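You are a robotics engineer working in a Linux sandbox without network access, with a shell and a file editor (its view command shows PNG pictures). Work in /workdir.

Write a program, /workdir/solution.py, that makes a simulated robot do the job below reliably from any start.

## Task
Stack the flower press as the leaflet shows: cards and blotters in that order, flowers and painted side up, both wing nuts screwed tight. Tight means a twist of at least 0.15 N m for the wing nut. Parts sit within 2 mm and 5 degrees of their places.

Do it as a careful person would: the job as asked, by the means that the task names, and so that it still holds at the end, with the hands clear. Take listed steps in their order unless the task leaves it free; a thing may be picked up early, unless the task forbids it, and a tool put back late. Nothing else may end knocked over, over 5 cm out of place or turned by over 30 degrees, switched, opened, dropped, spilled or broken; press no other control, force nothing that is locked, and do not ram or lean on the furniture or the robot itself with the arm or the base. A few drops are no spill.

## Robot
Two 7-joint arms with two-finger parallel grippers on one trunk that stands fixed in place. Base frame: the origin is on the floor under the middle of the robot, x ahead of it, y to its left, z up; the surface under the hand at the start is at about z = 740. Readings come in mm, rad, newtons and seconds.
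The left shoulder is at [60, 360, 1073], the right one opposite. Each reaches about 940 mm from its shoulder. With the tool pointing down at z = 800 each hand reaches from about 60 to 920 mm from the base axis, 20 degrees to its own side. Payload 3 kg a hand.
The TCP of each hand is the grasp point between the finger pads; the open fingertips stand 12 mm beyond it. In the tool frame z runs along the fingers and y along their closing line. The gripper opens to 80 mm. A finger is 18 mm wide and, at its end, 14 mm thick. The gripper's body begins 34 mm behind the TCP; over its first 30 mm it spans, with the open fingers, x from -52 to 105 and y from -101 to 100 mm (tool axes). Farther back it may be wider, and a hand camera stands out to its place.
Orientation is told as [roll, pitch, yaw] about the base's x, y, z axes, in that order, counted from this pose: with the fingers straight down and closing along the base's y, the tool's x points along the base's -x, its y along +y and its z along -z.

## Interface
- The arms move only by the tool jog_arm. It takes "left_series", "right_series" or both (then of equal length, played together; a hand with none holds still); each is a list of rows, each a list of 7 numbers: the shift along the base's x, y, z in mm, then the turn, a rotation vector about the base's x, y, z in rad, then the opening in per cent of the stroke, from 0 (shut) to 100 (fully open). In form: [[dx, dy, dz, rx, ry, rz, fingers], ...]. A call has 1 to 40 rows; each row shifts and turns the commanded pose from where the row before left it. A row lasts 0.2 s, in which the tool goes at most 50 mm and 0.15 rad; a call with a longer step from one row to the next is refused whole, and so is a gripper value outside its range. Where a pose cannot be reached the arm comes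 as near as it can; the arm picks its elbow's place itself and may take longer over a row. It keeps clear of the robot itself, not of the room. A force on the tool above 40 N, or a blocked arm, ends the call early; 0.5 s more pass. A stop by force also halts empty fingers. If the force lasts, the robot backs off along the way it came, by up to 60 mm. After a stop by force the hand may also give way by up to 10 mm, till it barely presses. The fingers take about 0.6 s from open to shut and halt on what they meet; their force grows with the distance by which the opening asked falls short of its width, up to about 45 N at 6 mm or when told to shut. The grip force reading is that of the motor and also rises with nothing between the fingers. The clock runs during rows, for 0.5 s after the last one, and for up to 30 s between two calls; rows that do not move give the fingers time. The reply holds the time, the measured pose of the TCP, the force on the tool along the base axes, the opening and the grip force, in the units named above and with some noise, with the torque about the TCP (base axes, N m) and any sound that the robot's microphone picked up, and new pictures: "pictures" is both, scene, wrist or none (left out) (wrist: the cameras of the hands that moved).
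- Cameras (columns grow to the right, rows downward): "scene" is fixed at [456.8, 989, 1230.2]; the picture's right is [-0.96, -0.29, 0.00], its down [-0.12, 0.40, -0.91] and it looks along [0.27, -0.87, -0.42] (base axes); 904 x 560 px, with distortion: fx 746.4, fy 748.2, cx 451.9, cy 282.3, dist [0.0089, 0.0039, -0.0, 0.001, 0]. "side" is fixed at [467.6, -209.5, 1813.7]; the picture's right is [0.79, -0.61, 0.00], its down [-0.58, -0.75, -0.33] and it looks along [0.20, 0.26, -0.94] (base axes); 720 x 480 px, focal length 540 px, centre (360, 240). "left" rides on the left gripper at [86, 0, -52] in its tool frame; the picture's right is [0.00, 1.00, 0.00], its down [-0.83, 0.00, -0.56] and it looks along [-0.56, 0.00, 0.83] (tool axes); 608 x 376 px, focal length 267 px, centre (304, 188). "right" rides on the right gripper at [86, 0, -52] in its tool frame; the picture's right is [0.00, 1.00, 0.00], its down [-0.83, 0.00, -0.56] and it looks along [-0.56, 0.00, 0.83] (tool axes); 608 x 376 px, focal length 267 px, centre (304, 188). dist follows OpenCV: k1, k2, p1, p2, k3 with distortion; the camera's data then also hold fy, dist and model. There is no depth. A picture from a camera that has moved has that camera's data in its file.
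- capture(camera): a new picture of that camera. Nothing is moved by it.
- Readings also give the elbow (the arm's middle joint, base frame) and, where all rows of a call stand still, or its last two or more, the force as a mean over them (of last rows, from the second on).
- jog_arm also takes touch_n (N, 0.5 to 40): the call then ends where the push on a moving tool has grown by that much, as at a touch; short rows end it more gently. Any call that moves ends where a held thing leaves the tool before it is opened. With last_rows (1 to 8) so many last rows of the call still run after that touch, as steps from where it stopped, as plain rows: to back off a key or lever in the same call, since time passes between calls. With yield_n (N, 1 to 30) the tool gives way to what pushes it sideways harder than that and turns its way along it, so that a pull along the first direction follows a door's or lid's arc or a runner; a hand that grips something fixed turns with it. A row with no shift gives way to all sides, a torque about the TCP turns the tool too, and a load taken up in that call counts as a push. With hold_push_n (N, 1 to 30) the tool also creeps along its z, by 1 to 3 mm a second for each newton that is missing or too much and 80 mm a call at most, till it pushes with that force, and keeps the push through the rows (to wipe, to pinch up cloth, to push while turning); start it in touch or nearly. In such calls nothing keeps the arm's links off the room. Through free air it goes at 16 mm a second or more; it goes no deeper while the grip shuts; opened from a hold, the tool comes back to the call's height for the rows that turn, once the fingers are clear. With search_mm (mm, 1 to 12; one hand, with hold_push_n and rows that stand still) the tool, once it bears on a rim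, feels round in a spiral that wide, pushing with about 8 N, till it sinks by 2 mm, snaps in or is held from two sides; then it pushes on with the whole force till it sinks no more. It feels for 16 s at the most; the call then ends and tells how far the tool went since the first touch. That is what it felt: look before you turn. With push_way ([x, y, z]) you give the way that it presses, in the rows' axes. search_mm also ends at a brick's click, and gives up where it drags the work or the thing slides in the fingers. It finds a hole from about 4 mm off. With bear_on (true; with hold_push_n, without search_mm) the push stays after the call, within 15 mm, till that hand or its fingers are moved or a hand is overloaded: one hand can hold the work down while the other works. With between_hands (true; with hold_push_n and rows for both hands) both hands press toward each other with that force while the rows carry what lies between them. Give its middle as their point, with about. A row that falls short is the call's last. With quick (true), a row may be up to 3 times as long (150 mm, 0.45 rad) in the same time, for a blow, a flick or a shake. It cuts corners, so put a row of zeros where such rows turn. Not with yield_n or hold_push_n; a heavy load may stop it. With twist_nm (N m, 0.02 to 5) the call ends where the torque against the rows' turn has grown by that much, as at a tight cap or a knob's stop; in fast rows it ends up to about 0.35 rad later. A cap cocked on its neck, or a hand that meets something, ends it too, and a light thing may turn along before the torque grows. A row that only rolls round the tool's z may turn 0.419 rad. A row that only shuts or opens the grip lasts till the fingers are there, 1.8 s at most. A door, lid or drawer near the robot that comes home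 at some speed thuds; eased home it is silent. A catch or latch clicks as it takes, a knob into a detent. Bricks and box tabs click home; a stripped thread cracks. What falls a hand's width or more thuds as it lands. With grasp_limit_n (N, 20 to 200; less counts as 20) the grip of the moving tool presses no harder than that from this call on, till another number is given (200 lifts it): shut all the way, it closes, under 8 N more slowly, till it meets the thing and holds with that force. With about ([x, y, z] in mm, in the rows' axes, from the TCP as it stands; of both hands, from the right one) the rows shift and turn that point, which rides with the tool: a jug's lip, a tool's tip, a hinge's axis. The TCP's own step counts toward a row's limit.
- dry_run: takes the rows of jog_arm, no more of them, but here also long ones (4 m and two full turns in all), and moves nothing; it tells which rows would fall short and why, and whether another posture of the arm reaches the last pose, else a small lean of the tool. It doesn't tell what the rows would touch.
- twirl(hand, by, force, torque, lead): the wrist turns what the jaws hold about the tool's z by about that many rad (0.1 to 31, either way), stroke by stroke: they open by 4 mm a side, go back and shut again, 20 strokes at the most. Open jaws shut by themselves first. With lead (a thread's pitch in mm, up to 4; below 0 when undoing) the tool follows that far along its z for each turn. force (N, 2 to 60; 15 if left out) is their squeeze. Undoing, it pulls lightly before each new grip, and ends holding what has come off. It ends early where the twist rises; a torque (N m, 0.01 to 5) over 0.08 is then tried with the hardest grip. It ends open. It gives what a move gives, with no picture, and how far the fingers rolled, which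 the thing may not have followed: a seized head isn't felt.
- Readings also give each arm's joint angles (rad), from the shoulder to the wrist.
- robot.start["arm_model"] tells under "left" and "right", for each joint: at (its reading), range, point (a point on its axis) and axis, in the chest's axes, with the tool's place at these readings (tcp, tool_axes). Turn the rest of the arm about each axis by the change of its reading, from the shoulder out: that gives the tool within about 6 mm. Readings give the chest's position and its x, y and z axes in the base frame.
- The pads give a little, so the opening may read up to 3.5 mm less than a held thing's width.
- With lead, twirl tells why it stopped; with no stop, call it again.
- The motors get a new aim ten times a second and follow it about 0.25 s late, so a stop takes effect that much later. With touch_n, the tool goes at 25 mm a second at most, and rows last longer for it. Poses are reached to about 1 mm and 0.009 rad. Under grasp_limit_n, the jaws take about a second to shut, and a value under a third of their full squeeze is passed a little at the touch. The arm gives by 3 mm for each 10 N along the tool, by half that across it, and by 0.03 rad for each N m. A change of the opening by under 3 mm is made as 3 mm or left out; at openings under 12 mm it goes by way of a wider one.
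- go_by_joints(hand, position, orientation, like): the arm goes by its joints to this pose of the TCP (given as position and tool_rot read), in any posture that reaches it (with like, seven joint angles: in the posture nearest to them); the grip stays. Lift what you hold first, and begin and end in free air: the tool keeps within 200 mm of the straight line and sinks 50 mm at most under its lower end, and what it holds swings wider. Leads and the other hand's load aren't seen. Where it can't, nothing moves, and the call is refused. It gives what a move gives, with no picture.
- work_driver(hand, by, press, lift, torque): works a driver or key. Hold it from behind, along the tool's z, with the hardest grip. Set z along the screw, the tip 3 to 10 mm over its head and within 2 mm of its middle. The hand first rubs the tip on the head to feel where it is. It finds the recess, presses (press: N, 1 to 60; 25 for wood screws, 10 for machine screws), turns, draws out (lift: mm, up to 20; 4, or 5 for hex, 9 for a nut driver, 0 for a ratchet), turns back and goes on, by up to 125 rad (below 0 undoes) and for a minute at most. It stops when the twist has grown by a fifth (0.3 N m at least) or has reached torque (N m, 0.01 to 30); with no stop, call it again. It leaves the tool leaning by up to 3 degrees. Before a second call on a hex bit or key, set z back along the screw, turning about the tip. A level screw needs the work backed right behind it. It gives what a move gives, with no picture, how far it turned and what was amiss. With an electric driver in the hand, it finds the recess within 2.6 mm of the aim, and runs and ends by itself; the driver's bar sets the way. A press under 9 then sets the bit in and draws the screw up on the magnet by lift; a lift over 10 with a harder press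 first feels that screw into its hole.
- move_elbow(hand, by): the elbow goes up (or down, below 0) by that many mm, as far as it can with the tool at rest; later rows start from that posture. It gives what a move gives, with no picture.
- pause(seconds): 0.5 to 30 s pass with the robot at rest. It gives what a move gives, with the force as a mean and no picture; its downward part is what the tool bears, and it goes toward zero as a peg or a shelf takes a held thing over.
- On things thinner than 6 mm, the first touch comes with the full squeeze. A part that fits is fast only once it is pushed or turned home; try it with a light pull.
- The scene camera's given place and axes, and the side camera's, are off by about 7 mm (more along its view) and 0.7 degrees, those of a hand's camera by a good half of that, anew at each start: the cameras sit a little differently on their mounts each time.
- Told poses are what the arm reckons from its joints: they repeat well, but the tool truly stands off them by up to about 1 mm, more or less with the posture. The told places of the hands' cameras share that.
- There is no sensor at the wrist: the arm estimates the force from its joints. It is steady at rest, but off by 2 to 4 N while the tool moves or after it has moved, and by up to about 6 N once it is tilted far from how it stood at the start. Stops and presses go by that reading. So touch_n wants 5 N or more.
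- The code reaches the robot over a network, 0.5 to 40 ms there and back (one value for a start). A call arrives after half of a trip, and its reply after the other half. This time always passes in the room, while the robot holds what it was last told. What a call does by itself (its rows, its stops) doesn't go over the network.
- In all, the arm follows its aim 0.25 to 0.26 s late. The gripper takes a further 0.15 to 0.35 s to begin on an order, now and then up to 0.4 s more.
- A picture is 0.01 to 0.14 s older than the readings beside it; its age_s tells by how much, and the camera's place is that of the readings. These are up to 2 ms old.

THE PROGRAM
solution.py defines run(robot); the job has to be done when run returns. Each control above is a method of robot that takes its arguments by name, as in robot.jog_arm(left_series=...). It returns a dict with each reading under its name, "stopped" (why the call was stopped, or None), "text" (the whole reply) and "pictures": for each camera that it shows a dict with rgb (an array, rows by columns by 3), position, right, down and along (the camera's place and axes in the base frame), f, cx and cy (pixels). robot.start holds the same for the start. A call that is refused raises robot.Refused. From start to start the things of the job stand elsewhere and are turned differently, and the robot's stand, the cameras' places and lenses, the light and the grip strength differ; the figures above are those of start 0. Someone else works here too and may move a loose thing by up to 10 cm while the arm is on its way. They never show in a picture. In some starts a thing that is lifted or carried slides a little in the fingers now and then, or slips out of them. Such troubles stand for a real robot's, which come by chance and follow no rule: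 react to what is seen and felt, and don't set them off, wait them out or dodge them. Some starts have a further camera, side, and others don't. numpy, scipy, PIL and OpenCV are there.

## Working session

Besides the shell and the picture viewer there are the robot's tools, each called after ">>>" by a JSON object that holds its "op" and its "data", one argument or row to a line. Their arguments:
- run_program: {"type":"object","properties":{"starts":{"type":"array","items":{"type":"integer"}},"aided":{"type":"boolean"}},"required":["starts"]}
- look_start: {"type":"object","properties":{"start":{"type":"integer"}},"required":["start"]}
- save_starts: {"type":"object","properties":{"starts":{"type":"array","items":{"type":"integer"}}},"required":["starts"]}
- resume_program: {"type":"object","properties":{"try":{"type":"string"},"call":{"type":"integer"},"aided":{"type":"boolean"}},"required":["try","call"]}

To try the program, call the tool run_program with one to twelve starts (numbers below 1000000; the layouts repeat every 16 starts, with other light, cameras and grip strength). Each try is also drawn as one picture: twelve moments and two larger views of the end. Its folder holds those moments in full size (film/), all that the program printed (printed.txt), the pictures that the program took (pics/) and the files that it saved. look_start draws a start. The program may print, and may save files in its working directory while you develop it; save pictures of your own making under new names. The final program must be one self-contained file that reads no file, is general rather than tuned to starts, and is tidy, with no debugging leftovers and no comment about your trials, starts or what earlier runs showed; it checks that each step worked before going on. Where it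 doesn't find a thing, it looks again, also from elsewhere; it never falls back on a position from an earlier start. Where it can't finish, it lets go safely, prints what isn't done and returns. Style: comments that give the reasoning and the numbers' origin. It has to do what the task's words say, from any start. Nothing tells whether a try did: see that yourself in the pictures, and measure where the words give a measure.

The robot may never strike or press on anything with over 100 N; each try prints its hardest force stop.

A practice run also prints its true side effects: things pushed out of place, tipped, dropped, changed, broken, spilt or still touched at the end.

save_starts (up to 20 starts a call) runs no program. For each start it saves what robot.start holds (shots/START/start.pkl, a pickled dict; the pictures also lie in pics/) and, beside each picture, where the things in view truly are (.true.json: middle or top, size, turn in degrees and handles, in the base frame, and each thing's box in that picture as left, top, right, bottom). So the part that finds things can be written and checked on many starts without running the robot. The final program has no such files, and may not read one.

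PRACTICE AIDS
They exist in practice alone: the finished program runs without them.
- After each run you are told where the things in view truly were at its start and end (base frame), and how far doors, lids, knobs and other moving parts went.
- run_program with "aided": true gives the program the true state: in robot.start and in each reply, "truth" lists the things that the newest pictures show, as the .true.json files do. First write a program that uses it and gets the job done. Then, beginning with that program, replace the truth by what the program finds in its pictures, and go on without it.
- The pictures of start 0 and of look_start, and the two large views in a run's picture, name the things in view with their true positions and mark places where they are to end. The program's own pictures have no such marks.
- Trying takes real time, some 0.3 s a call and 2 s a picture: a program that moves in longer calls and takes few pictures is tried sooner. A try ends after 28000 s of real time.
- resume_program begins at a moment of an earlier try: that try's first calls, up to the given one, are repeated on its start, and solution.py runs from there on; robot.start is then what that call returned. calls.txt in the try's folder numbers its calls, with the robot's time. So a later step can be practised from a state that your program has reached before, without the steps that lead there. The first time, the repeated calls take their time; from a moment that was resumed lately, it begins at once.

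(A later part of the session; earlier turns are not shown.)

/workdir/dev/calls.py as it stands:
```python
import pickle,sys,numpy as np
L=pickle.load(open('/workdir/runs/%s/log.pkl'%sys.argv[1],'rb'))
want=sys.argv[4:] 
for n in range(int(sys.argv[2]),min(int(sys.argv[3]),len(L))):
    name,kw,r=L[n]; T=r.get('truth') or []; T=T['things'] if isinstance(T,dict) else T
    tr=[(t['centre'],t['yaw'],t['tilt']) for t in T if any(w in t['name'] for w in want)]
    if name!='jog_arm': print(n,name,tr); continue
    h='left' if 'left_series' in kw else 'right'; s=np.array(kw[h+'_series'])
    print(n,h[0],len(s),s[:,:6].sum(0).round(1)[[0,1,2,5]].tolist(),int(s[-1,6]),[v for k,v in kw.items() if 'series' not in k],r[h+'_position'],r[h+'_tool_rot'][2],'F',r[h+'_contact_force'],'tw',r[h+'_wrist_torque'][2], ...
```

>>> {"op": "run_program", "data": {
  "starts": [3200,41217,7730,90003,15620,260005,4822,333335,58008,612009,7226,845003]
}}

```text
start 3200: the program ran to its end; ended at 898 s after 542 calls; force stops 0; side effects: none; picture: runs/044_start3200/film.png
truly, at the start (base frame, mm): press base middle [632.0, 134.0, 768.0], turned -67.0 degrees; press card middle [595.0, 379.0, 756.0], turned -79.0 degrees; pansy blotter middle [713.0, -140.0, 755.0], turned -84.0 degrees; press card middle [679.0, 398.0, 756.0], turned -78.0 degrees; fern blotter middle [541.0, -152.0, 755.0], turned -85.0 degrees; press card middle [763.0, 417.0, 756.0], turned -77.0 degrees; daisy blotter middle [627.0, -146.0, 755.0], turned -87.0 degrees; press card middle [847.0, 435.0, 756.0], turned -76.0 degrees; top board middle [799.0, -133.0, 759.0], turned -86.0 degrees; wing nut middle [737.0, 40.0, 750.0], turned 9.0 degrees; wing nut middle [788.0, 106.0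, 750.0], turned -30.0 degrees; drying rest middle [721.0, 407.0, 747.0], turned -77.0 degrees; drying rest middle [670.0, -143.0, 747.0], turned -86.0 degrees
truly, at the end (base frame, mm): press base middle [628.0, 133.0, 768.0], turned -70.0 degrees; press card middle [628.0, 133.0, 754.0], turned -70.0 degrees; pansy blotter middle [627.0, 134.0, 757.0], turned -70.0 degrees; press card middle [627.0, 134.0, 761.0], turned -69.0 degrees; fern blotter middle [627.0, 134.0, 764.0], turned -70.0 degrees; press card middle [628.0, 133.0, 768.0], turned -70.0 degrees; daisy blotter middle [627.0, 133.0, 771.0], turned -70.0 degrees; press card middle [627.0, 134.0, 775.0], turned -70.0 degrees; top board middle [627.0, 133.0, 782.0], turned -70.0 degrees; wing nut middle [656.0, 56.0, 797.0], turned -156.0 degrees; wing nut middle [599.0, 210.0, 797.0], turned 41.0 degrees; drying rest middle [670.0, -143.0, 747.0], turned -86.0 degrees
Trying again to lay the top board: it slipped out of the fingers.
The press is stacked and both wing nuts are tight.

start 41217: the program ran to its end; ended at 840 s after 507 calls; force stops 0; side effects: none; picture: runs/044_start41217/film.png
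truly, at the start (base frame, mm): press base middle [572.0, 37.0, 768.0], turned 58.0 degrees; press card middle [511.0, 277.0, 756.0], turned -97.0 degrees; pansy blotter middle [659.0, -284.0, 755.0], turned -91.0 degrees; press card middle [597.0, 269.0, 756.0], turned -96.0 degrees; fern blotter middle [487.0, -276.0, 755.0], turned -92.0 degrees; press card middle [682.0, 261.0, 756.0], turned -95.0 degrees; daisy blotter middle [573.0, -280.0, 755.0], turned -94.0 degrees; press card middle [768.0, 252.0, 756.0], turned -94.0 degrees; top board middle [745.0, -288.0, 759.0], turned -93.0 degrees; wing nut middle [659.0, -126.0, 750.0], turned 10.0 degrees; wing nut middle [734.0, -1.0, 750.0], turned -102.0 degrees; drying rest middle [616.0, -282.0, 747.0], turned -93.0 degrees; drying rest middle [639.0, 265.0, 747.0], turned -96.0 degrees; leaflet middle [946.0, 13.0, 873.0], turned -97.0 degrees
truly, at the end (base frame, mm): press base middle [573.0, 36.0, 768.0], turned 57.0 degrees; press card middle [572.0, 35.0, 754.0], turned -123.0 degrees; pansy blotter middle [572.0, 35.0, 757.0], turned -123.0 degrees; press card middle [572.0, 36.0, 761.0], turned -123.0 degrees; fern blotter middle [573.0, 35.0, 764.0], turned -123.0 degrees; press card middle [573.0, 36.0, 768.0], turned -123.0 degrees; daisy blotter middle [573.0, 35.0, 771.0], turned -123.0 degrees; press card middle [573.0, 35.0, 775.0], turned -123.0 degrees; top board middle [573.0, 35.0, 782.0], turned -123.0 degrees; wing nut middle [528.0, -33.0, 797.0], turned 84.0 degrees; wing nut middle [618.0, 104.0, 797.0], turned -95.0 degrees; drying rest middle [639.0, 265.0, 747.0], turned -96.0 degrees; drying rest middle [616.0, -282.0, 747.0], turned -93.0 degrees
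The press is stacked and both wing nuts are tight.

start 7730: the program ran to its end; ended at 857 s after 517 calls; force stops 0; side effects: none; picture: runs/044_start7730/film.png
truly, at the start (base frame, mm): press base middle [707.0, 98.0, 768.0], turned 11.0 degrees; press card middle [516.0, 374.0, 756.0], turned -85.0 degrees; pansy blotter middle [689.0, -137.0, 755.0], turned -100.0 degrees; press card middle [602.0, 384.0, 756.0], turned -84.0 degrees; fern blotter middle [520.0, -103.0, 755.0], turned -101.0 degrees; press card middle [687.0, 394.0, 756.0], turned -83.0 degrees; daisy blotter middle [605.0, -120.0, 755.0], turned -103.0 degrees; press card middle [773.0, 404.0, 756.0], turned -82.0 degrees; top board middle [773.0, -154.0, 759.0], turned -102.0 degrees; wing nut middle [662.0, 237.0, 750.0], turned 176.0 degrees; wing nut middle [539.0, 154.0, 750.0], turned 93.0 degrees; drying rest middle [647.0, -129.0, 747.0], turned -102.0 degrees; drying rest middle [645.0, 389.0, 747.0], turned -83.0 degrees
truly, at the end (base frame, mm): press base middle [677.0, 78.0, 768.0], turned 8.0 degrees; press card middle [677.0, 79.0, 754.0], turned 8.0 degrees; pansy blotter middle [678.0, 78.0, 757.0], turned -172.0 degrees; press card middle [677.0, 79.0, 761.0], turned 8.0 degrees; fern blotter middle [677.0, 79.0, 764.0], turned -172.0 degrees; press card middle [677.0, 78.0, 768.0], turned 8.0 degrees; daisy blotter middle [677.0, 78.0, 771.0], turned -172.0 degrees; press card middle [677.0, 78.0, 775.0], turned 8.0 degrees; top board middle [678.0, 78.0, 782.0], turned -173.0 degrees; wing nut middle [758.0, 89.0, 797.0], turned -149.0 degrees; wing nut middle [596.0, 67.0, 797.0], turned -162.0 degrees; drying rest middle [647.0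, -129.0, 747.0], turned -102.0 degrees
The press is stacked and both wing nuts are tight.

start 90003: the program ran to its end; ended at 993 s after 591 calls; force stops 0; side effects: none; picture: runs/044_start90003/film.png
truly, at the start (base frame, mm): press base middle [686.0, 160.0, 768.0], turned 11.0 degrees; press card middle [548.0, 383.0, 756.0], turned -80.0 degrees; pansy blotter middle [725.0, -198.0, 755.0], turned -83.0 degrees; press card middle [632.0, 399.0, 756.0], turned -79.0 degrees; fern blotter middle [554.0, -214.0, 755.0], turned -84.0 degrees; press card middle [717.0, 416.0, 756.0], turned -78.0 degrees; daisy blotter middle [639.0, -206.0, 755.0], turned -86.0 degrees; press card middle [801.0, 433.0, 756.0], turned -77.0 degrees; top board middle [811.0, -190.0, 759.0], turned -85.0 degrees; wing nut middle [692.0, 39.0, 750.0], turned 98.0 degrees; wing nut middle [530.0, 159.0, 750.0], turned -83.0 degrees; drying rest middle [675.0, 408.0, 747.0], turned -79.0 degrees; drying rest middle [682.0, -202.0, 747.0], turned -85.0 degrees
truly, at the end (base frame, mm): press base middle [676.0, 198.0, 768.0], turned -44.0 degrees; press card middle [676.0, 198.0, 754.0], turned -45.0 degrees; pansy blotter middle [676.0, 198.0, 757.0], turned 135.0 degrees; press card middle [676.0, 198.0, 761.0], turned -45.0 degrees; fern blotter middle [676.0, 199.0, 764.0], turned 135.0 degrees; press card middle [676.0, 198.0, 768.0], turned -45.0 degrees; daisy blotter middle [677.0, 197.0, 771.0], turned 135.0 degrees; press card middle [676.0, 198.0, 775.0], turned -45.0 degrees; top board middle [676.0, 198.0, 782.0], turned 135.0 degrees; wing nut middle [735.0, 141.0, 797.0], turned 126.0 degrees; wing nut middle [618.0, 255.0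, 797.0], turned -150.0 degrees; drying rest middle [675.0, 408.0, 747.0], turned -79.0 degrees; drying rest middle [682.0, -202.0, 747.0], turned -85.0 degrees
Trying again to lay the card: it hangs askew in the fingers.
Trying again to screw a wing nut on: it slipped out of the fingers.
The press is stacked and both wing nuts are tight.

start 15620: the program ran to its end; ended at 1040 s after 644 calls; force stops 0; side effects: none; picture: runs/044_start15620/film.png
truly, at the start (base frame, mm): press base middle [703.0, 132.0, 768.0], turned -69.0 degrees; press card middle [633.0, 431.0, 756.0], turned -102.0 degrees; pansy blotter middle [812.0, -190.0, 755.0], turned -99.0 degrees; press card middle [717.0, 414.0, 756.0], turned -101.0 degrees; fern blotter middle [643.0, -158.0, 755.0], turned -100.0 degrees; press card middle [802.0, 398.0, 756.0], turned -100.0 degrees; daisy blotter middle [727.0, -174.0, 755.0], turned -102.0 degrees; press card middle [886.0, 382.0, 756.0], turned -99.0 degrees; top board middle [896.0, -206.0, 759.0], turned -101.0 degrees; wing nut middle [573.0, 117.0, 750.0], turned -22.0 degrees; wing nut middle [662.0, -10.0, 750.0], turned 54.0 degrees; drying rest middle [770.0, -182.0, 747.0], turned -101.0 degrees; drying rest middle [760.0, 406.0, 747.0], turned -101.0 degrees
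truly, at the end (base frame, mm): press base middle [618.0, 116.0, 768.0], turned -83.0 degrees; press card middle [618.0, 116.0, 754.0], turned -83.0 degrees; pansy blotter middle [618.0, 116.0, 757.0], turned -83.0 degrees; press card middle [618.0, 115.0, 761.0], turned -83.0 degrees; fern blotter middle [618.0, 115.0, 764.0], turned -83.0 degrees; press card middle [619.0, 116.0, 768.0], turned -84.0 degrees; daisy blotter middle [619.0, 116.0, 771.0], turned -83.0 degrees; press card middle [618.0, 116.0, 775.0], turned -83.0 degrees; top board middle [619.0, 116.0, 782.0], turned -83.0 degrees; wing nut middle [609.0, 198.0, 797.0], turned 15.0 degrees; wing nut middle [628.0, 35.0, 797.0], turned 78.0 degrees; drying rest middle [760.0, 406.0, 747.0], turned -101.0 degrees
Trying again to screw a wing nut on: it slipped out of the fingers.
Trying again to screw a wing nut on: the fingers missed the nut.
Trying again to screw a wing nut on: the fingers missed the nut.
Trying again to screw a wing nut on: the fingers missed the nut.
The press is stacked and both wing nuts are tight.

start 260005: the program ran to its end; ended at 887 s after 533 calls; force stops 0; side effects: none; picture: runs/044_start260005/film.png
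truly, at the start (base frame, mm): press base middle [627.0, 141.0, 768.0], turned 84.0 degrees; press card middle [538.0, 493.0, 756.0], turned -94.0 degrees; pansy blotter middle [783.0, -108.0, 755.0], turned -98.0 degrees; press card middle [624.0, 490.0, 756.0], turned -93.0 degrees; fern blotter middle [613.0, -80.0, 755.0], turned -99.0 degrees; press card middle [710.0, 487.0, 756.0], turned -92.0 degrees; daisy blotter middle [698.0, -94.0, 755.0], turned -101.0 degrees; press card middle [796.0, 483.0, 756.0], turned -91.0 degrees; top board middle [868.0, -123.0, 759.0], turned -100.0 degrees; wing nut middle [840.0, 58.0, 750.0], turned -98.0 degrees; wing nut middle [718.0, 176.0, 750.0], turned 120.0 degrees; drying rest middle [740.0, -101.0, 747.0], turned -100.0 degrees; drying rest middle [667.0, 488.0, 747.0], turned -92.0 degrees
truly, at the end (base frame, mm): press base middle [631.0, 140.0, 768.0], turned 81.0 degrees; press card middle [630.0, 140.0, 754.0], turned -99.0 degrees; pansy blotter middle [631.0, 141.0, 757.0], turned -99.0 degrees; press card middle [630.0, 140.0, 761.0], turned -99.0 degrees; fern blotter middle [630.0, 139.0, 764.0], turned -99.0 degrees; press card middle [631.0, 141.0, 768.0], turned -99.0 degrees; daisy blotter middle [630.0, 139.0, 771.0], turned -99.0 degrees; press card middle [631.0, 140.0, 775.0], turned -99.0 degrees; top board middle [631.0, 140.0, 782.0], turned -99.0 degrees; wing nut middle [618.0, 59.0, 797.0], turned 24.0 degrees; wing nut middle [644.0, 221.0, 797.0], turned -139.0 degrees
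The press is stacked and both wing nuts are tight.

start 4822: the program ran to its end; ended at 884 s after 519 calls; force stops 0; side effects: none; picture: runs/044_start4822/film.png
truly, at the start (base frame, mm): press base middle [556.0, 189.0, 768.0], turned -78.0 degrees; press card middle [530.0, 418.0, 756.0], turned -81.0 degrees; pansy blotter middle [766.0, -108.0, 755.0], turned -90.0 degrees; press card middle [615.0, 433.0, 756.0], turned -80.0 degrees; fern blotter middle [594.0, -103.0, 755.0], turned -91.0 degrees; press card middle [699.0, 449.0, 756.0], turned -79.0 degrees; daisy blotter middle [680.0, -106.0, 755.0], turned -93.0 degrees; press card middle [784.0, 465.0, 756.0], turned -78.0 degrees; top board middle [852.0, -111.0, 759.0], turned -92.0 degrees; wing nut middle [702.0, 295.0, 750.0], turned -141.0 degrees; wing nut middle [693.0, 159.0, 750.0], turned -120.0 degrees; drying rest middle [723.0, -107.0, 747.0], turned -92.0 degrees; drying rest middle [657.0, 441.0, 747.0], turned -79.0 degrees
truly, at the end (base frame, mm): press base middle [555.0, 188.0, 768.0], turned -73.0 degrees; press card middle [555.0, 189.0, 754.0], turned -73.0 degrees; pansy blotter middle [555.0, 188.0, 757.0], turned -73.0 degrees; press card middle [556.0, 189.0, 761.0], turned -73.0 degrees; fern blotter middle [555.0, 188.0, 764.0], turned -73.0 degrees; press card middle [555.0, 188.0, 768.0], turned -73.0 degrees; daisy blotter middle [555.0, 189.0, 771.0], turned -73.0 degrees; press card middle [555.0, 188.0, 775.0], turned -73.0 degrees; top board middle [555.0, 188.0, 782.0], turned -72.0 degrees; wing nut middle [531.0, 267.0, 797.0], turned -127.0 degrees; wing nut middle [579.0, 110.0, 797.0], turned 36.0 degrees; drying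 rest middle [657.0, 441.0, 747.0], turned -79.0 degrees
Trying again to lay the daisy blotter: it slipped out of the fingers.
The press is stacked and both wing nuts are tight.

start 333335: the program ran to its end; ended at 884 s after 523 calls; force stops 0; side effects: none; picture: runs/044_start333335/film.png
truly, at the start (base frame, mm): press base middle [608.0, 223.0, 768.0], turned 6.0 degrees; press card middle [504.0, 424.0, 756.0], turned -90.0 degrees; pansy blotter middle [680.0, -115.0, 755.0], turned -84.0 degrees; press card middle [590.0, 426.0, 756.0], turned -89.0 degrees; fern blotter middle [509.0, -129.0, 755.0], turned -84.0 degrees; press card middle [676.0, 428.0, 756.0], turned -88.0 degrees; daisy blotter middle [594.0, -122.0, 755.0], turned -86.0 degrees; press card middle [762.0, 430.0, 756.0], turned -87.0 degrees; top board middle [766.0, -108.0, 759.0], turned -85.0 degrees; wing nut middle [728.0, 72.0, 750.0], turned -61.0 degrees; wing nut middle [764.0, 182.0, 750.0], turned 42.0 degrees; drying rest middle [637.0, -118.0, 747.0], turned -85.0 degrees; drying rest middle [633.0, 427.0, 747.0], turned -89.0 degrees
truly, at the end (base frame, mm): press base middle [577.0, 201.0, 768.0], turned 6.0 degrees; press card middle [577.0, 201.0, 754.0], turned 6.0 degrees; pansy blotter middle [577.0, 201.0, 757.0], turned -174.0 degrees; press card middle [577.0, 202.0, 761.0], turned 6.0 degrees; fern blotter middle [578.0, 202.0, 764.0], turned -174.0 degrees; press card middle [577.0, 202.0, 768.0], turned 6.0 degrees; daisy blotter middle [577.0, 201.0, 771.0], turned -174.0 degrees; press card middle [577.0, 202.0, 775.0], turned 6.0 degrees; top board middle [577.0, 202.0, 782.0], turned -174.0 degrees; wing nut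 middle [496.0, 193.0, 797.0], turned 23.0 degrees; wing nut middle [659.0, 210.0, 797.0], turned -151.0 degrees; drying rest middle [633.0, 427.0, 747.0], turned -89.0 degrees
The press is stacked and both wing nuts are tight.

start 58008: the program ran to its end; ended at 883 s after 514 calls; force stops 0; side effects: none; picture: runs/044_start58008/film.png
truly, at the start (base frame, mm): press base middle [605.0, 64.0, 768.0], turned -104.0 degrees; press card middle [565.0, 361.0, 756.0], turned -76.0 degrees; pansy blotter middle [677.0, -192.0, 755.0], turned -79.0 degrees; press card middle [647.0, 384.0, 756.0], turned -75.0 degrees; fern blotter middle [507.0, -220.0, 755.0], turned -80.0 degrees; press card middle [730.0, 408.0, 756.0], turned -74.0 degrees; daisy blotter middle [592.0, -206.0, 755.0], turned -82.0 degrees; press card middle [813.0, 432.0, 756.0], turned -73.0 degrees; top board middle [761.0, -178.0, 759.0], turned -81.0 degrees; wing nut middle [821.0, 149.0, 750.0], turned 150.0 degrees; wing nut middle [614.0, 222.0, 750.0], turned -68.0 degrees; drying rest middle [634.0, -199.0, 747.0], turned -81.0 degrees; drying rest middle [689.0, 396.0, 747.0], turned -74.0 degrees; leaflet middle [1018.0, 20.0, 873.0], turned -95.0 degrees
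truly, at the end (base frame, mm): press base middle [604.0, 65.0, 768.0], turned -102.0 degrees; press card middle [604.0, 64.0, 754.0], turned -102.0 degrees; pansy blotter middle [605.0, 65.0, 757.0], turned -102.0 degrees; press card middle [604.0, 64.0, 761.0], turned -102.0 degrees; fern blotter middle [603.0, 65.0, 764.0], turned -102.0 degrees; press card middle [604.0, 65.0, 768.0], turned -102.0 degrees; daisy blotter middle [604.0, 65.0, 771.0], turned -102.0 degrees; press card middle [604.0, 65.0, 775.0], turned -102.0 degrees; top board middle [603.0, 65.0, 782.0], turned -102.0 degrees; wing nut middle [587.0, -16.0, 797.0], turned -160.0 degrees; wing nut middle [621.0, 145.0, 797.0], turned 31.0 degrees; drying rest middle [634.0, -199.0, 747.0], turned -81.0 degrees
The press is stacked and both wing nuts are tight.

start 612009: the program ran to its end; ended at 921 s after 543 calls; force stops 0; side effects: none; picture: runs/044_start612009/film.png
truly, at the start (base frame, mm): press base middle [644.0, 153.0, 768.0], turned 20.0 degrees; press card middle [529.0, 371.0, 756.0], turned -96.0 degrees; pansy blotter middle [699.0, -153.0, 755.0], turned -86.0 degrees; press card middle [615.0, 365.0, 756.0], turned -95.0 degrees; fern blotter middle [527.0, -160.0, 755.0], turned -86.0 degrees; press card middle [700.0, 358.0, 756.0], turned -94.0 degrees; daisy blotter middle [613.0, -156.0, 755.0], turned -88.0 degrees; press card middle [786.0, 352.0, 756.0], turned -93.0 degrees; top board middle [785.0, -149.0, 759.0], turned -87.0 degrees; wing nut middle [791.0, 120.0, 750.0], turned 180.0 degrees; wing nut middle [654.0, -18.0, 750.0], turned -128.0 degrees; drying rest middle [656.0, -155.0, 747.0], turned -87.0 degrees; drying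 rest middle [657.0, 362.0, 747.0], turned -94.0 degrees
truly, at the end (base frame, mm): press base middle [628.0, 138.0, 768.0], turned 18.0 degrees; press card middle [629.0, 138.0, 754.0], turned 18.0 degrees; pansy blotter middle [629.0, 138.0, 757.0], turned -162.0 degrees; press card middle [628.0, 138.0, 761.0], turned 17.0 degrees; fern blotter middle [629.0, 138.0, 764.0], turned -162.0 degrees; press card middle [627.0, 139.0, 768.0], turned 17.0 degrees; daisy blotter middle [629.0, 138.0, 771.0], turned -162.0 degrees; press card middle [628.0, 138.0, 775.0], turned 18.0 degrees; top board middle [629.0, 139.0, 782.0], turned -162.0 degrees; wing nut middle [706.0, 163.0, 797.0], turned -138.0 degrees; wing nut middle [550.0, 113.0, 797.0], turned -89.0 degrees; drying rest middle [657.0, 362.0, 747.0], turned -94.0 degrees; drying rest middle [656.0, -155.0, 747.0], turned -87.0 degrees
Trying again to screw a wing nut on: the nut is not where it was.
The press is stacked and both wing nuts are tight.

start 7226: the program ran to its end; ended at 863 s after 512 calls; force stops 0; side effects: none; picture: runs/044_start7226/film.png
truly, at the start (base frame, mm): press base middle [718.0, 78.0, 768.0], turned 150.0 degrees; press card middle [577.0, 292.0, 756.0], turned -91.0 degrees; pansy blotter middle [724.0, -235.0, 755.0], turned -75.0 degrees; press card middle [663.0, 293.0, 756.0], turned -90.0 degrees; fern blotter middle [557.0, -275.0, 755.0], turned -75.0 degrees; press card middle [749.0, 294.0, 756.0], turned -89.0 degrees; daisy blotter middle [641.0, -255.0, 755.0], turned -77.0 degrees; press card middle [835.0, 295.0, 756.0], turned -88.0 degrees; top board middle [808.0, -215.0, 759.0], turned -76.0 degrees; wing nut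 middle [627.0, -91.0, 750.0], turned -64.0 degrees; wing nut middle [547.0, -55.0, 750.0], turned 97.0 degrees; drying rest middle [682.0, -245.0, 747.0], turned -76.0 degrees; drying rest middle [706.0, 294.0, 747.0], turned -89.0 degrees
truly, at the end (base frame, mm): press base middle [669.0, 79.0, 768.0], turned 152.0 degrees; press card middle [669.0, 80.0, 754.0], turned -28.0 degrees; pansy blotter middle [670.0, 79.0, 757.0], turned -28.0 degrees; press card middle [669.0, 80.0, 761.0], turned -28.0 degrees; fern blotter middle [669.0, 80.0, 764.0], turned -28.0 degrees; press card middle [668.0, 80.0, 768.0], turned -28.0 degrees; daisy blotter middle [668.0, 80.0, 771.0], turned -28.0 degrees; press card middle [669.0, 79.0, 775.0], turned -28.0 degrees; top board middle [669.0, 79.0, 782.0], turned -29.0 degrees; wing nut middle [741.0, 40.0, 797.0], turned 26.0 degrees; wing nut middle [597.0, 118.0, 797.0], turned 92.0 degrees; drying rest middle [682.0, -245.0, 747.0], turned -76.0 degrees; drying rest middle [706.0, 294.0, 747.0], turned -89.0 degrees
The press is stacked and both wing nuts are tight.

start 845003: the program ran to its end; ended at 885 s after 511 calls; force stops 0; side effects: none; picture: runs/044_start845003/film.png
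truly, at the start (base frame, mm): press base middle [674.0, -75.0, 768.0], turned -171.0 degrees; press card middle [495.0, 329.0, 756.0], turned -97.0 degrees; pansy blotter middle [669.0, -264.0, 755.0], turned -91.0 degrees; press card middle [580.0, 321.0, 756.0], turned -96.0 degrees; fern blotter middle [497.0, -257.0, 755.0], turned -91.0 degrees; press card middle [666.0, 312.0, 756.0], turned -95.0 degrees; daisy blotter middle [583.0, -260.0, 755.0], turned -93.0 degrees; press card middle [751.0, 304.0, 756.0], turned -94.0 degrees; top board middle [754.0, -267.0, 759.0], turned -92.0 degrees; wing nut middle [614.0, 48.0, 750.0], turned -51.0 degrees; wing nut middle [672.0, 75.0, 750.0], turned -146.0 degrees; drying rest middle [626.0, -262.0, 747.0], turned -92.0 degrees; drying rest middle [623.0, 317.0, 747.0], turned -95.0 degrees
truly, at the end (base frame, mm): press base middle [674.0, -75.0, 768.0], turned -173.0 degrees; press card middle [674.0, -75.0, 754.0], turned 7.0 degrees; pansy blotter middle [674.0, -74.0, 757.0], turned -173.0 degrees; press card middle [673.0, -75.0, 761.0], turned 6.0 degrees; fern blotter middle [674.0, -75.0, 764.0], turned -174.0 degrees; press card middle [675.0, -75.0, 768.0], turned 7.0 degrees; daisy blotter middle [674.0, -74.0, 771.0], turned -173.0 degrees; press card middle [674.0, -75.0, 775.0], turned 7.0 degrees; top board middle [674.0, -74.0, 782.0], turned -173.0 degrees; wing nut middle [593.0, -85.0, 797.0], turned 6.0 degrees; wing nut middle [755.0, -65.0, 797.0], turned -117.0 degrees; drying rest middle [626.0, -262.0, 747.0], turned -92.0 degrees
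The press is stacked and both wing nuts are tight.
```

```bash
cd /workdir && ls runs/044_start15620 runs/044_start15620/pics | head -100 | tr '\n' ' '; echo; grep -n -i -E "capture|left the|stopped" runs/044_start15620/calls.txt | sed -n 45,110p | cut -c1-110 | tr '\n' ';' | cut -c1-3000; echo; grep -E "^\[(2[3-9]|3[0-2])[0-9] " runs/042_start116/trace.txt | cut -c1-130; python3 dev/calls.py 042_start116 258 284
```

```text
runs/044_start15620: calls.txt film film.png pics printed.txt solution.py  runs/044_start15620/pics: 000_left.json 000_left.png 000_right.json 000_right.png 000_scene.json 000_scene.png 000_side.json 000_side.png 003_left.json 003_left.png 004_right.json 004_right.png 008_left.json 008_left.png 010_left.json 010_left.png 014_left.json 014_left.png 016_left.json 016_left.png 019_left.json 019_left.png 023_right.json 023_right.png 025_right.json 025_right.png 029_right.json 029_right.png 031_right.json 031_right.png 033_right.json 033_right.png 037_left.json 037_left.png 040_left.json 040_left.png 042_left.json 042_left.png 044_left.json 044_left.png 047_left.json 047_left.png 060_left.json 060_left.png 063_left.json 063_left.png 065_left.json 065_left.png 068_left.json 068_left.png 075_left.json 075_left.png 084_left.json 084_left.png 090_left.json 090_left.png 094_right.json 094_right.png 096_right.json 096_right.png 103_right.json 103_right.png 107_right.json 107_right.png 112_right.json 112_right.png 116_left.json 116_left.png 118_left.json 118_left.png 127_left.json 127_left.png 134_left.json 134_left.png 140_left.json 140_left.png 144_right.json 144_right.png 146_right.json 146_right.png 153_right.json 153_right.png 159_right.json 159_right.png 165_right.json 165_right.png 168_left.json 168_left.png 171_left.json 171_left.png 178_left.json 
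165:165 247.5 s capture;167:167 249.8 s capture;173:173 260.8 s capture;180:180 267.8 s capture;185:185 273.3 s capture;188:188 280.3 s capture;190:190 282.9 s capture;199:199 298.2 s capture;206:206 310.3 s capture;215:215 319.2 s capture;220:220 324.0 s capture;223:223 330.9 s capture;225:225 333.8 s capture;235:235 349.3 s capture;241:241 359.5 s capture;250:250 368.8 s capture;255:255 373.4 s capture;258:258 380.2 s capture;260:260 383.0 s capture;262:262 385.1 s capture;264:264 387.8 s capture;277:277 405.6 s capture;279:279 408.4 s capture;281:281 411.3 s capture;283:283 414.0 s capture;293:293 429.2 s capture;295:295 432.0 s capture;297:297 434.6 s capture;299:299 437.2 s capture;309:309 452.7 s capture;311:311 455.5 s capture;313:313 458.2 s capture;315:315 460.8 s capture;323:323 474.3 s capture;325:325 477.3 s capture;327:327 479.5 s capture;329:329 481.8 s capture;342:342 498.3 s capture;345:345 501.8 s capture;354:354 514.2 s capture;363:363 528.6 s capture;480:480 752.0 s capture;482:482 753.5 s capture;485:485 759.9 s capture;487:487 762.1 s capture;501:501 782.8 s capture;504:504 786.8 s capture;512:512 797.9 s capture;527:527 817.3 s capture;644:644 1040.4 s capture;

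[230 t344] measure_board top board (808.4,-188.9,764.2 y79.0 t0.2)
[238 t356] measure_held (14.3,0.2,3.3 y0.1 t0.7) was (14.7,0.1,3.0 y0.1 t0.3)
[247 t365] measure_stack right top board (642.8,120.2,786.4 y111.2 t0.0)
[247 t365] STEP screw a wing nut on
[250 t372] measure_stack left top board (642.8,121.0,786.4 y-68.6 t0.0)
[252 t375] measure_nut (662.3,-10.2,740.0 y54.3 t0.0) up q0.84
[252 t375] measure_nut (573.4,117.8,740.0 y160.0 t0.0) up q0.74
[252 t375] measure_nut (662.2,-10.2,740.0 y52.6 t0.0) up q0.84
[252 t375] measure_nut (573.6,117.7,740.0 y-20.3 t0.0) up q0.74
[252 t375] measure_nut (691.9,78.9,740.0 y105.0 t0.0) up q0.34
[252 t375] measure_nut (653.9,165.0,740.0 y27.9 t0.0) up q0.40
[252 t375] measure_nut (655.1,86.4,786.4 y127.1 t0.0) FALLEN q0.34
[252 t375] measure_nut (631.7,116.8,786.4 y111.2 t0.0) up q0.32
[252 t375] measure_nut (624.0,155.2,786.4 y98.8 t0.0) up q0.33
[271 t400] measure_stack left top board (643.1,121.3,786.4 y-68.4 t0.0)
[273 t403] measure_nut (662.3,-10.9,740.0 y54.8 t0.0) up q0.84
[273 t403] measure_nut (586.7,112.4,740.0 y-21.7 t0.0) up q0.77
[273 t403] measure_nut (662.3,-11.0,740.0 y54.1 t0.0) up q0.84
[273 t403] measure_nut (586.6,112.4,740.0 y157.8 t0.0) up q0.77
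[273 t403] measure_nut (694.9,77.1,740.0 y74.3 t0.0) up q0.36
[273 t403] measure_nut (655.1,163.0,740.0 y167.0 t0.0) up q0.41
[273 t403] measure_nut (656.3,86.5,786.4 y124.7 t0.0) FALLEN q0.35
[273 t403] measure_nut (632.6,116.7,786.4 y112.6 t0.0) up q0.34
[273 t403] measure_nut (624.6,155.2,786.4 y102.9 t0.0) up q0.35
[285 t421] measure_stack left top board (642.8,121.2,786.4 y-68.3 t0.0)
[287 t424] measure_nut (662.7,-10.5,740.0 y54.0 t0.0) up q0.83
[287 t424] measure_nut (583.9,115.7,740.0 y30.1 t0.0) up q0.79
[287 t424] measure_nut (662.6,-10.5,740.0 y54.1 t0.0) up q0.83
[287 t424] measure_nut (583.9,115.7,740.0 y30.3 t0.0) up q0.79
[287 t424] measure_nut (690.6,78.7,740.0 y98.6 t0.0) up q0.34
[287 t424] measure_nut (652.0,165.8,740.0 y25.7 t0.0) up q0.41
[287 t424] measure_nut (655.6,86.2,786.4 y131.9 t0.0) FALLEN q0.34
[287 t424] measure_nut (633.0,116.8,786.4 y113.8 t0.0) up q0.34
[287 t424] measure_nut (625.1,156.7,786.4 y27.1 t0.0) up q0.35
[305 t447] fetch_nut (660.5,-8.6,740.0 y0.0 t0.0)
[307 t449] measure_nut (662.4,-10.7,740.0 y52.2 t0.0) up q0.76
[307 t449] measure_nut (569.1,115.5,740.0 y24.1 t0.0) up q0.73
[307 t449] measure_nut (662.5,-10.5,740.0 y53.4 t0.0) up q0.76
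[307 t449] measure_nut (569.1,115.5,740.0 y23.9 t0.0) up q0.73
[307 t449] measure_nut (693.9,78.4,740.0 y104.3 t0.0) up q0.34
[307 t449] measure_nut (655.7,86.1,786.4 y126.8 t0.0) FALLEN q0.34
[307 t449] measure_nut (635.6,115.6,786.4 y-147.3 t0.0) FALLEN q0.34
[327 t486] turn_nut False turned 1.00 [612.6 197.  812.9] [0.9 0.8 1.9]
258 l 2 [-0.4, 0.4, -0.4, 0.0] 52 [] [573.3, 117.8, 775.3] 1.195 F [0.2, 0.3, 1.1] tw -0.1 w 42.1  
259 l 2 [0.4, -0.1, -0.3, 0.0] 52 [] [573.3, 117.7, 774.3] 1.196 F [0.9, 0.2, 1.4] tw -0.08 w 42.1  
260 l 2 [0.4, -0.0, 0.7, 0.0] 52 [] [574.5, 117.9, 775.4] 1.196 F [0.8, 0.1, 1.5] tw 0.02 w 42.1  
261 l 2 [-0.8, -0.2, -0.4, 0.0] 52 [] [573.3, 117.8, 775.3] 1.204 F [1.6, -0.1, 1.2] tw 0.02 w 42.1  
262 l 2 [0.4, -0.1, -0.3, -0.0] 52 [] [573.9, 117.1, 774.4] 1.196 F [1.3, -0.1, 1.3] tw 0.02 w 42.1  
263 l 2 [-0.2, 0.6, 0.6, 0.0] 52 [] [573.5, 118.0, 775.4] 1.194 F [0.8, -0.4, 0.9] tw 0.01 w 42.1  
264 l 5 [0.0, 0.0, -18.0, 0.0] 52 [6.0] [573.3, 117.2, 768.7] 1.194 F [0.0, 0.8, 1.5] tw 0.03 w 42.1 stopped in row 4 ( 
265 l 3 [0.0, 0.0, 0.0, 0.0] 0 [30] [573.5, 117.2, 768.7] 1.194 F [-0.1, 0.9, 1.3] tw 0.06 w 32.9  
266 l 2 [0.0, 0.0, 5.0, 0.0] 0 [] [573.5, 117.8, 773.4] 1.196 F [0.4, 0.5, 0.3] tw 0.11 w 25.1 stopped in row 2 ( 
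267 l 4 [0.0, 0.0, -15.4, 0.0] 0 [6.0] [573.6, 117.4, 772.4] 1.194 F [-0.3, 0.6, 4.2] tw -0.17 w 0.0 stopped in row 3 ( 
268 l 3 [0.0, 0.0, 0.0, 0.0] 17 [] [573.5, 117.3, 771.4] 1.194 F [0.4, 0.3, 1.0] tw -0.01 w 13.9  
269 l 5 [0.0, 0.0, 63.6, 0.0] 17 [] [573.7, 117.9, 834.1] 1.194 F [0.2, -0.2, 0.3] tw -0.01 w 13.9  
270 l 19 [64.2, 15.5, 0.9, -2.4] 87 [] [638.4, 134.0, 835.2] -1.196 F [-0.6, 0.2, 0.4] tw -0.09 w 69.9  
271 capture []
272 l 10 [-75.0, -16.2, 109.8, 1.2] 100 [] [563.3, 117.9, 945.4] 0.0 F [1.3, -0.3, 2.4] tw 0.04 w 80.0  
273 capture []
274 l 3 [-23.3, -1.1, 84.6, 0.0] 100 [] [540.0, 116.7, 1030.2] 0.0 F [0.9, 0.4, 2.2] tw -0.03 w 80.0  
275 capture []
276 l 8 [46.6, -4.3, -195.2, 0.9] 75 [] [587.9, 112.7, 834.0] 0.925 F [-0.6, 0.1, 1.9] tw 0.09 w 59.8  
277 capture []
278 l 6 [-0.8, 0.5, -59.0, -0.1] 52 [] [586.2, 113.1, 775.2] 0.869 F [0.2, -0.4, 1.2] tw 0.03 w 40.9  
279 l 2 [0.9, 0.1, -0.2, 0.0] 52 [] [587.5, 113.3, 775.1] 0.869 F [-0.5, -0.5, 1.0] tw 0.02 w 40.9  
280 l 5 [0.0, 0.0, -18.0, 0.0] 52 [6.0] [587.1, 112.2, 772.3] 0.866 F [-1.6, -1.4, 2.9] tw 0.05 w 40.8 stopped in row 3 ( 
281 l 3 [0.0, 0.0, 0.0, 0.0] 0 [30] [587.4, 113.3, 771.3] 0.874 F [0.0, 0.2, 0.6] tw -0.13 w 0.0  
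282 l 3 [0.0, 0.0, 0.0, 0.0] 17 [] [587.4, 113.3, 771.3] 0.874 F [0.0, 0.3, 0.6] tw -0.13 w 13.9  
283 l 5 [0.0, 0.0, 63.7, 0.0] 17 [] [587.3, 113.5, 835.3] 0.874 F [0.4, 0.2, 0.4] tw -0.04 w 13.9  
```

```bash
cd /workdir && python3 - <<'E'
import cv2,json,numpy as np,importlib.util
spec=importlib.util.spec_from_file_location('s','/workdir/solution.py'); S=importlib.util.module_from_spec(spec); spec.loader.exec_module(S)
im=cv2.imread('runs/044_start15620/pics/264_left.png'); im0=cv2.imread('runs/044_start15620/pics/644_left.png') if __import__('os').path.exists('runs/044_start15620/pics/644_left.png') else cv2.imread('runs/044_start15620/pics/644_right.png')
# nominal camera in hand axes
right=np.array([0,1,0.]);down=np.array([0.83,0,0.56]);along=np.array([0.56,0,-0.83]);pos=np.array([-86,0,52.])
def pr(p):
    d=np.array(p,float)-pos; return (int((304+267*d@right/(d@along))*2),int((188+267*d@down/(d@along))*2))
big=cv2.resize(im0,None,fx=2,fy=2,interpolation=cv2.INTER_CUBIC)
for s in (1,-1):
    for lo,hi,t in ((-12,8,14),(8,20,22),(20,34,31)):
        q=[pr((-10,s*y,z)) for y,z in ((40,lo),(40+t,lo),(40+t,hi),(40,hi))]
        cv2.polylines(big,[np.array(q)],True,(0,0,255),1)
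cv2.imwrite('dev/fing.png',np.vstack([big[380:],cv2.resize(im,None,fx=2,fy=2)[100:]]))
E
```

```text
[ WARN:0@0.500] global loadsave.cpp:275 findDecoder imread_('runs/044_start15620/pics/264_left.png'): can't open/read file: check file path/integrity
[ WARN:0@0.500] global loadsave.cpp:275 findDecoder imread_('runs/044_start15620/pics/644_right.png'): can't open/read file: check file path/integrity
Traceback (most recent call last):
  File "<stdin>", line 8, in <module>
cv2.error: OpenCV(4.12.0) /io/opencv/modules/imgproc/src/resize.cpp:4208: error: (-215:Assertion failed) !ssize.empty() in function 'resize'
```

View /workdir/dev/fing.png

```text
The path /workdir/dev/fing.png does not exist. Please provide a valid path.
```

```bash
cd /workdir && ls runs/044_start15620/pics/*.png | sed 's/.*\///' | tail -32 | tr '\n' ' '; python3 - <<'E'
import cv2,json,numpy as np,glob
P=sorted(glob.glob('runs/044_start15620/pics/*.png'))
im0=cv2.imread(P[-1]); im=cv2.imread([p for p in P if int(p.split('/')[-1][:3])<=265][-1])
right=np.array([0,1,0.]);down=np.array([0.83,0,0.56]);along=np.array([0.56,0,-0.83]);pos=np.array([-86,0,52.])
def pr(p):
    d=np.array(p,float)-pos; return (int((304+267*d@right/(d@along))*2),int((188+267*d@down/(d@along))*2))
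big=cv2.resize(im0,None,fx=2,fy=2,interpolation=cv2.INTER_CUBIC)
for s in (1,-1):
    for lo,hi,t in ((-12,8,14),(8,20,22),(20,34,31)):
        q=[pr((-10,s*y,z)) for y,z in ((40,lo),(40+t,lo),(40+t,hi),(40,hi))]
        cv2.polylines(big,[np.array(q)],True,(0,0,255),1)
cv2.imwrite('dev/fing.png',np.vstack([big[380:],cv2.resize(im,None,fx=2,fy=2)[100:]]))
E
```

```text
297_left.png 299_left.png 301_left.png 315_left.png 317_left.png 319_left.png 321_left.png 332_left.png 334_left.png 336_left.png 338_left.png 349_left.png 351_left.png 353_left.png 355_left.png 364_left.png 366_left.png 368_left.png 370_left.png 384_left.png 387_left.png 396_left.png 406_left.png 529_left.png 531_left.png 535_right.png 537_right.png 551_right.png 554_right.png 563_right.png 578_right.png 699_right.png 
```

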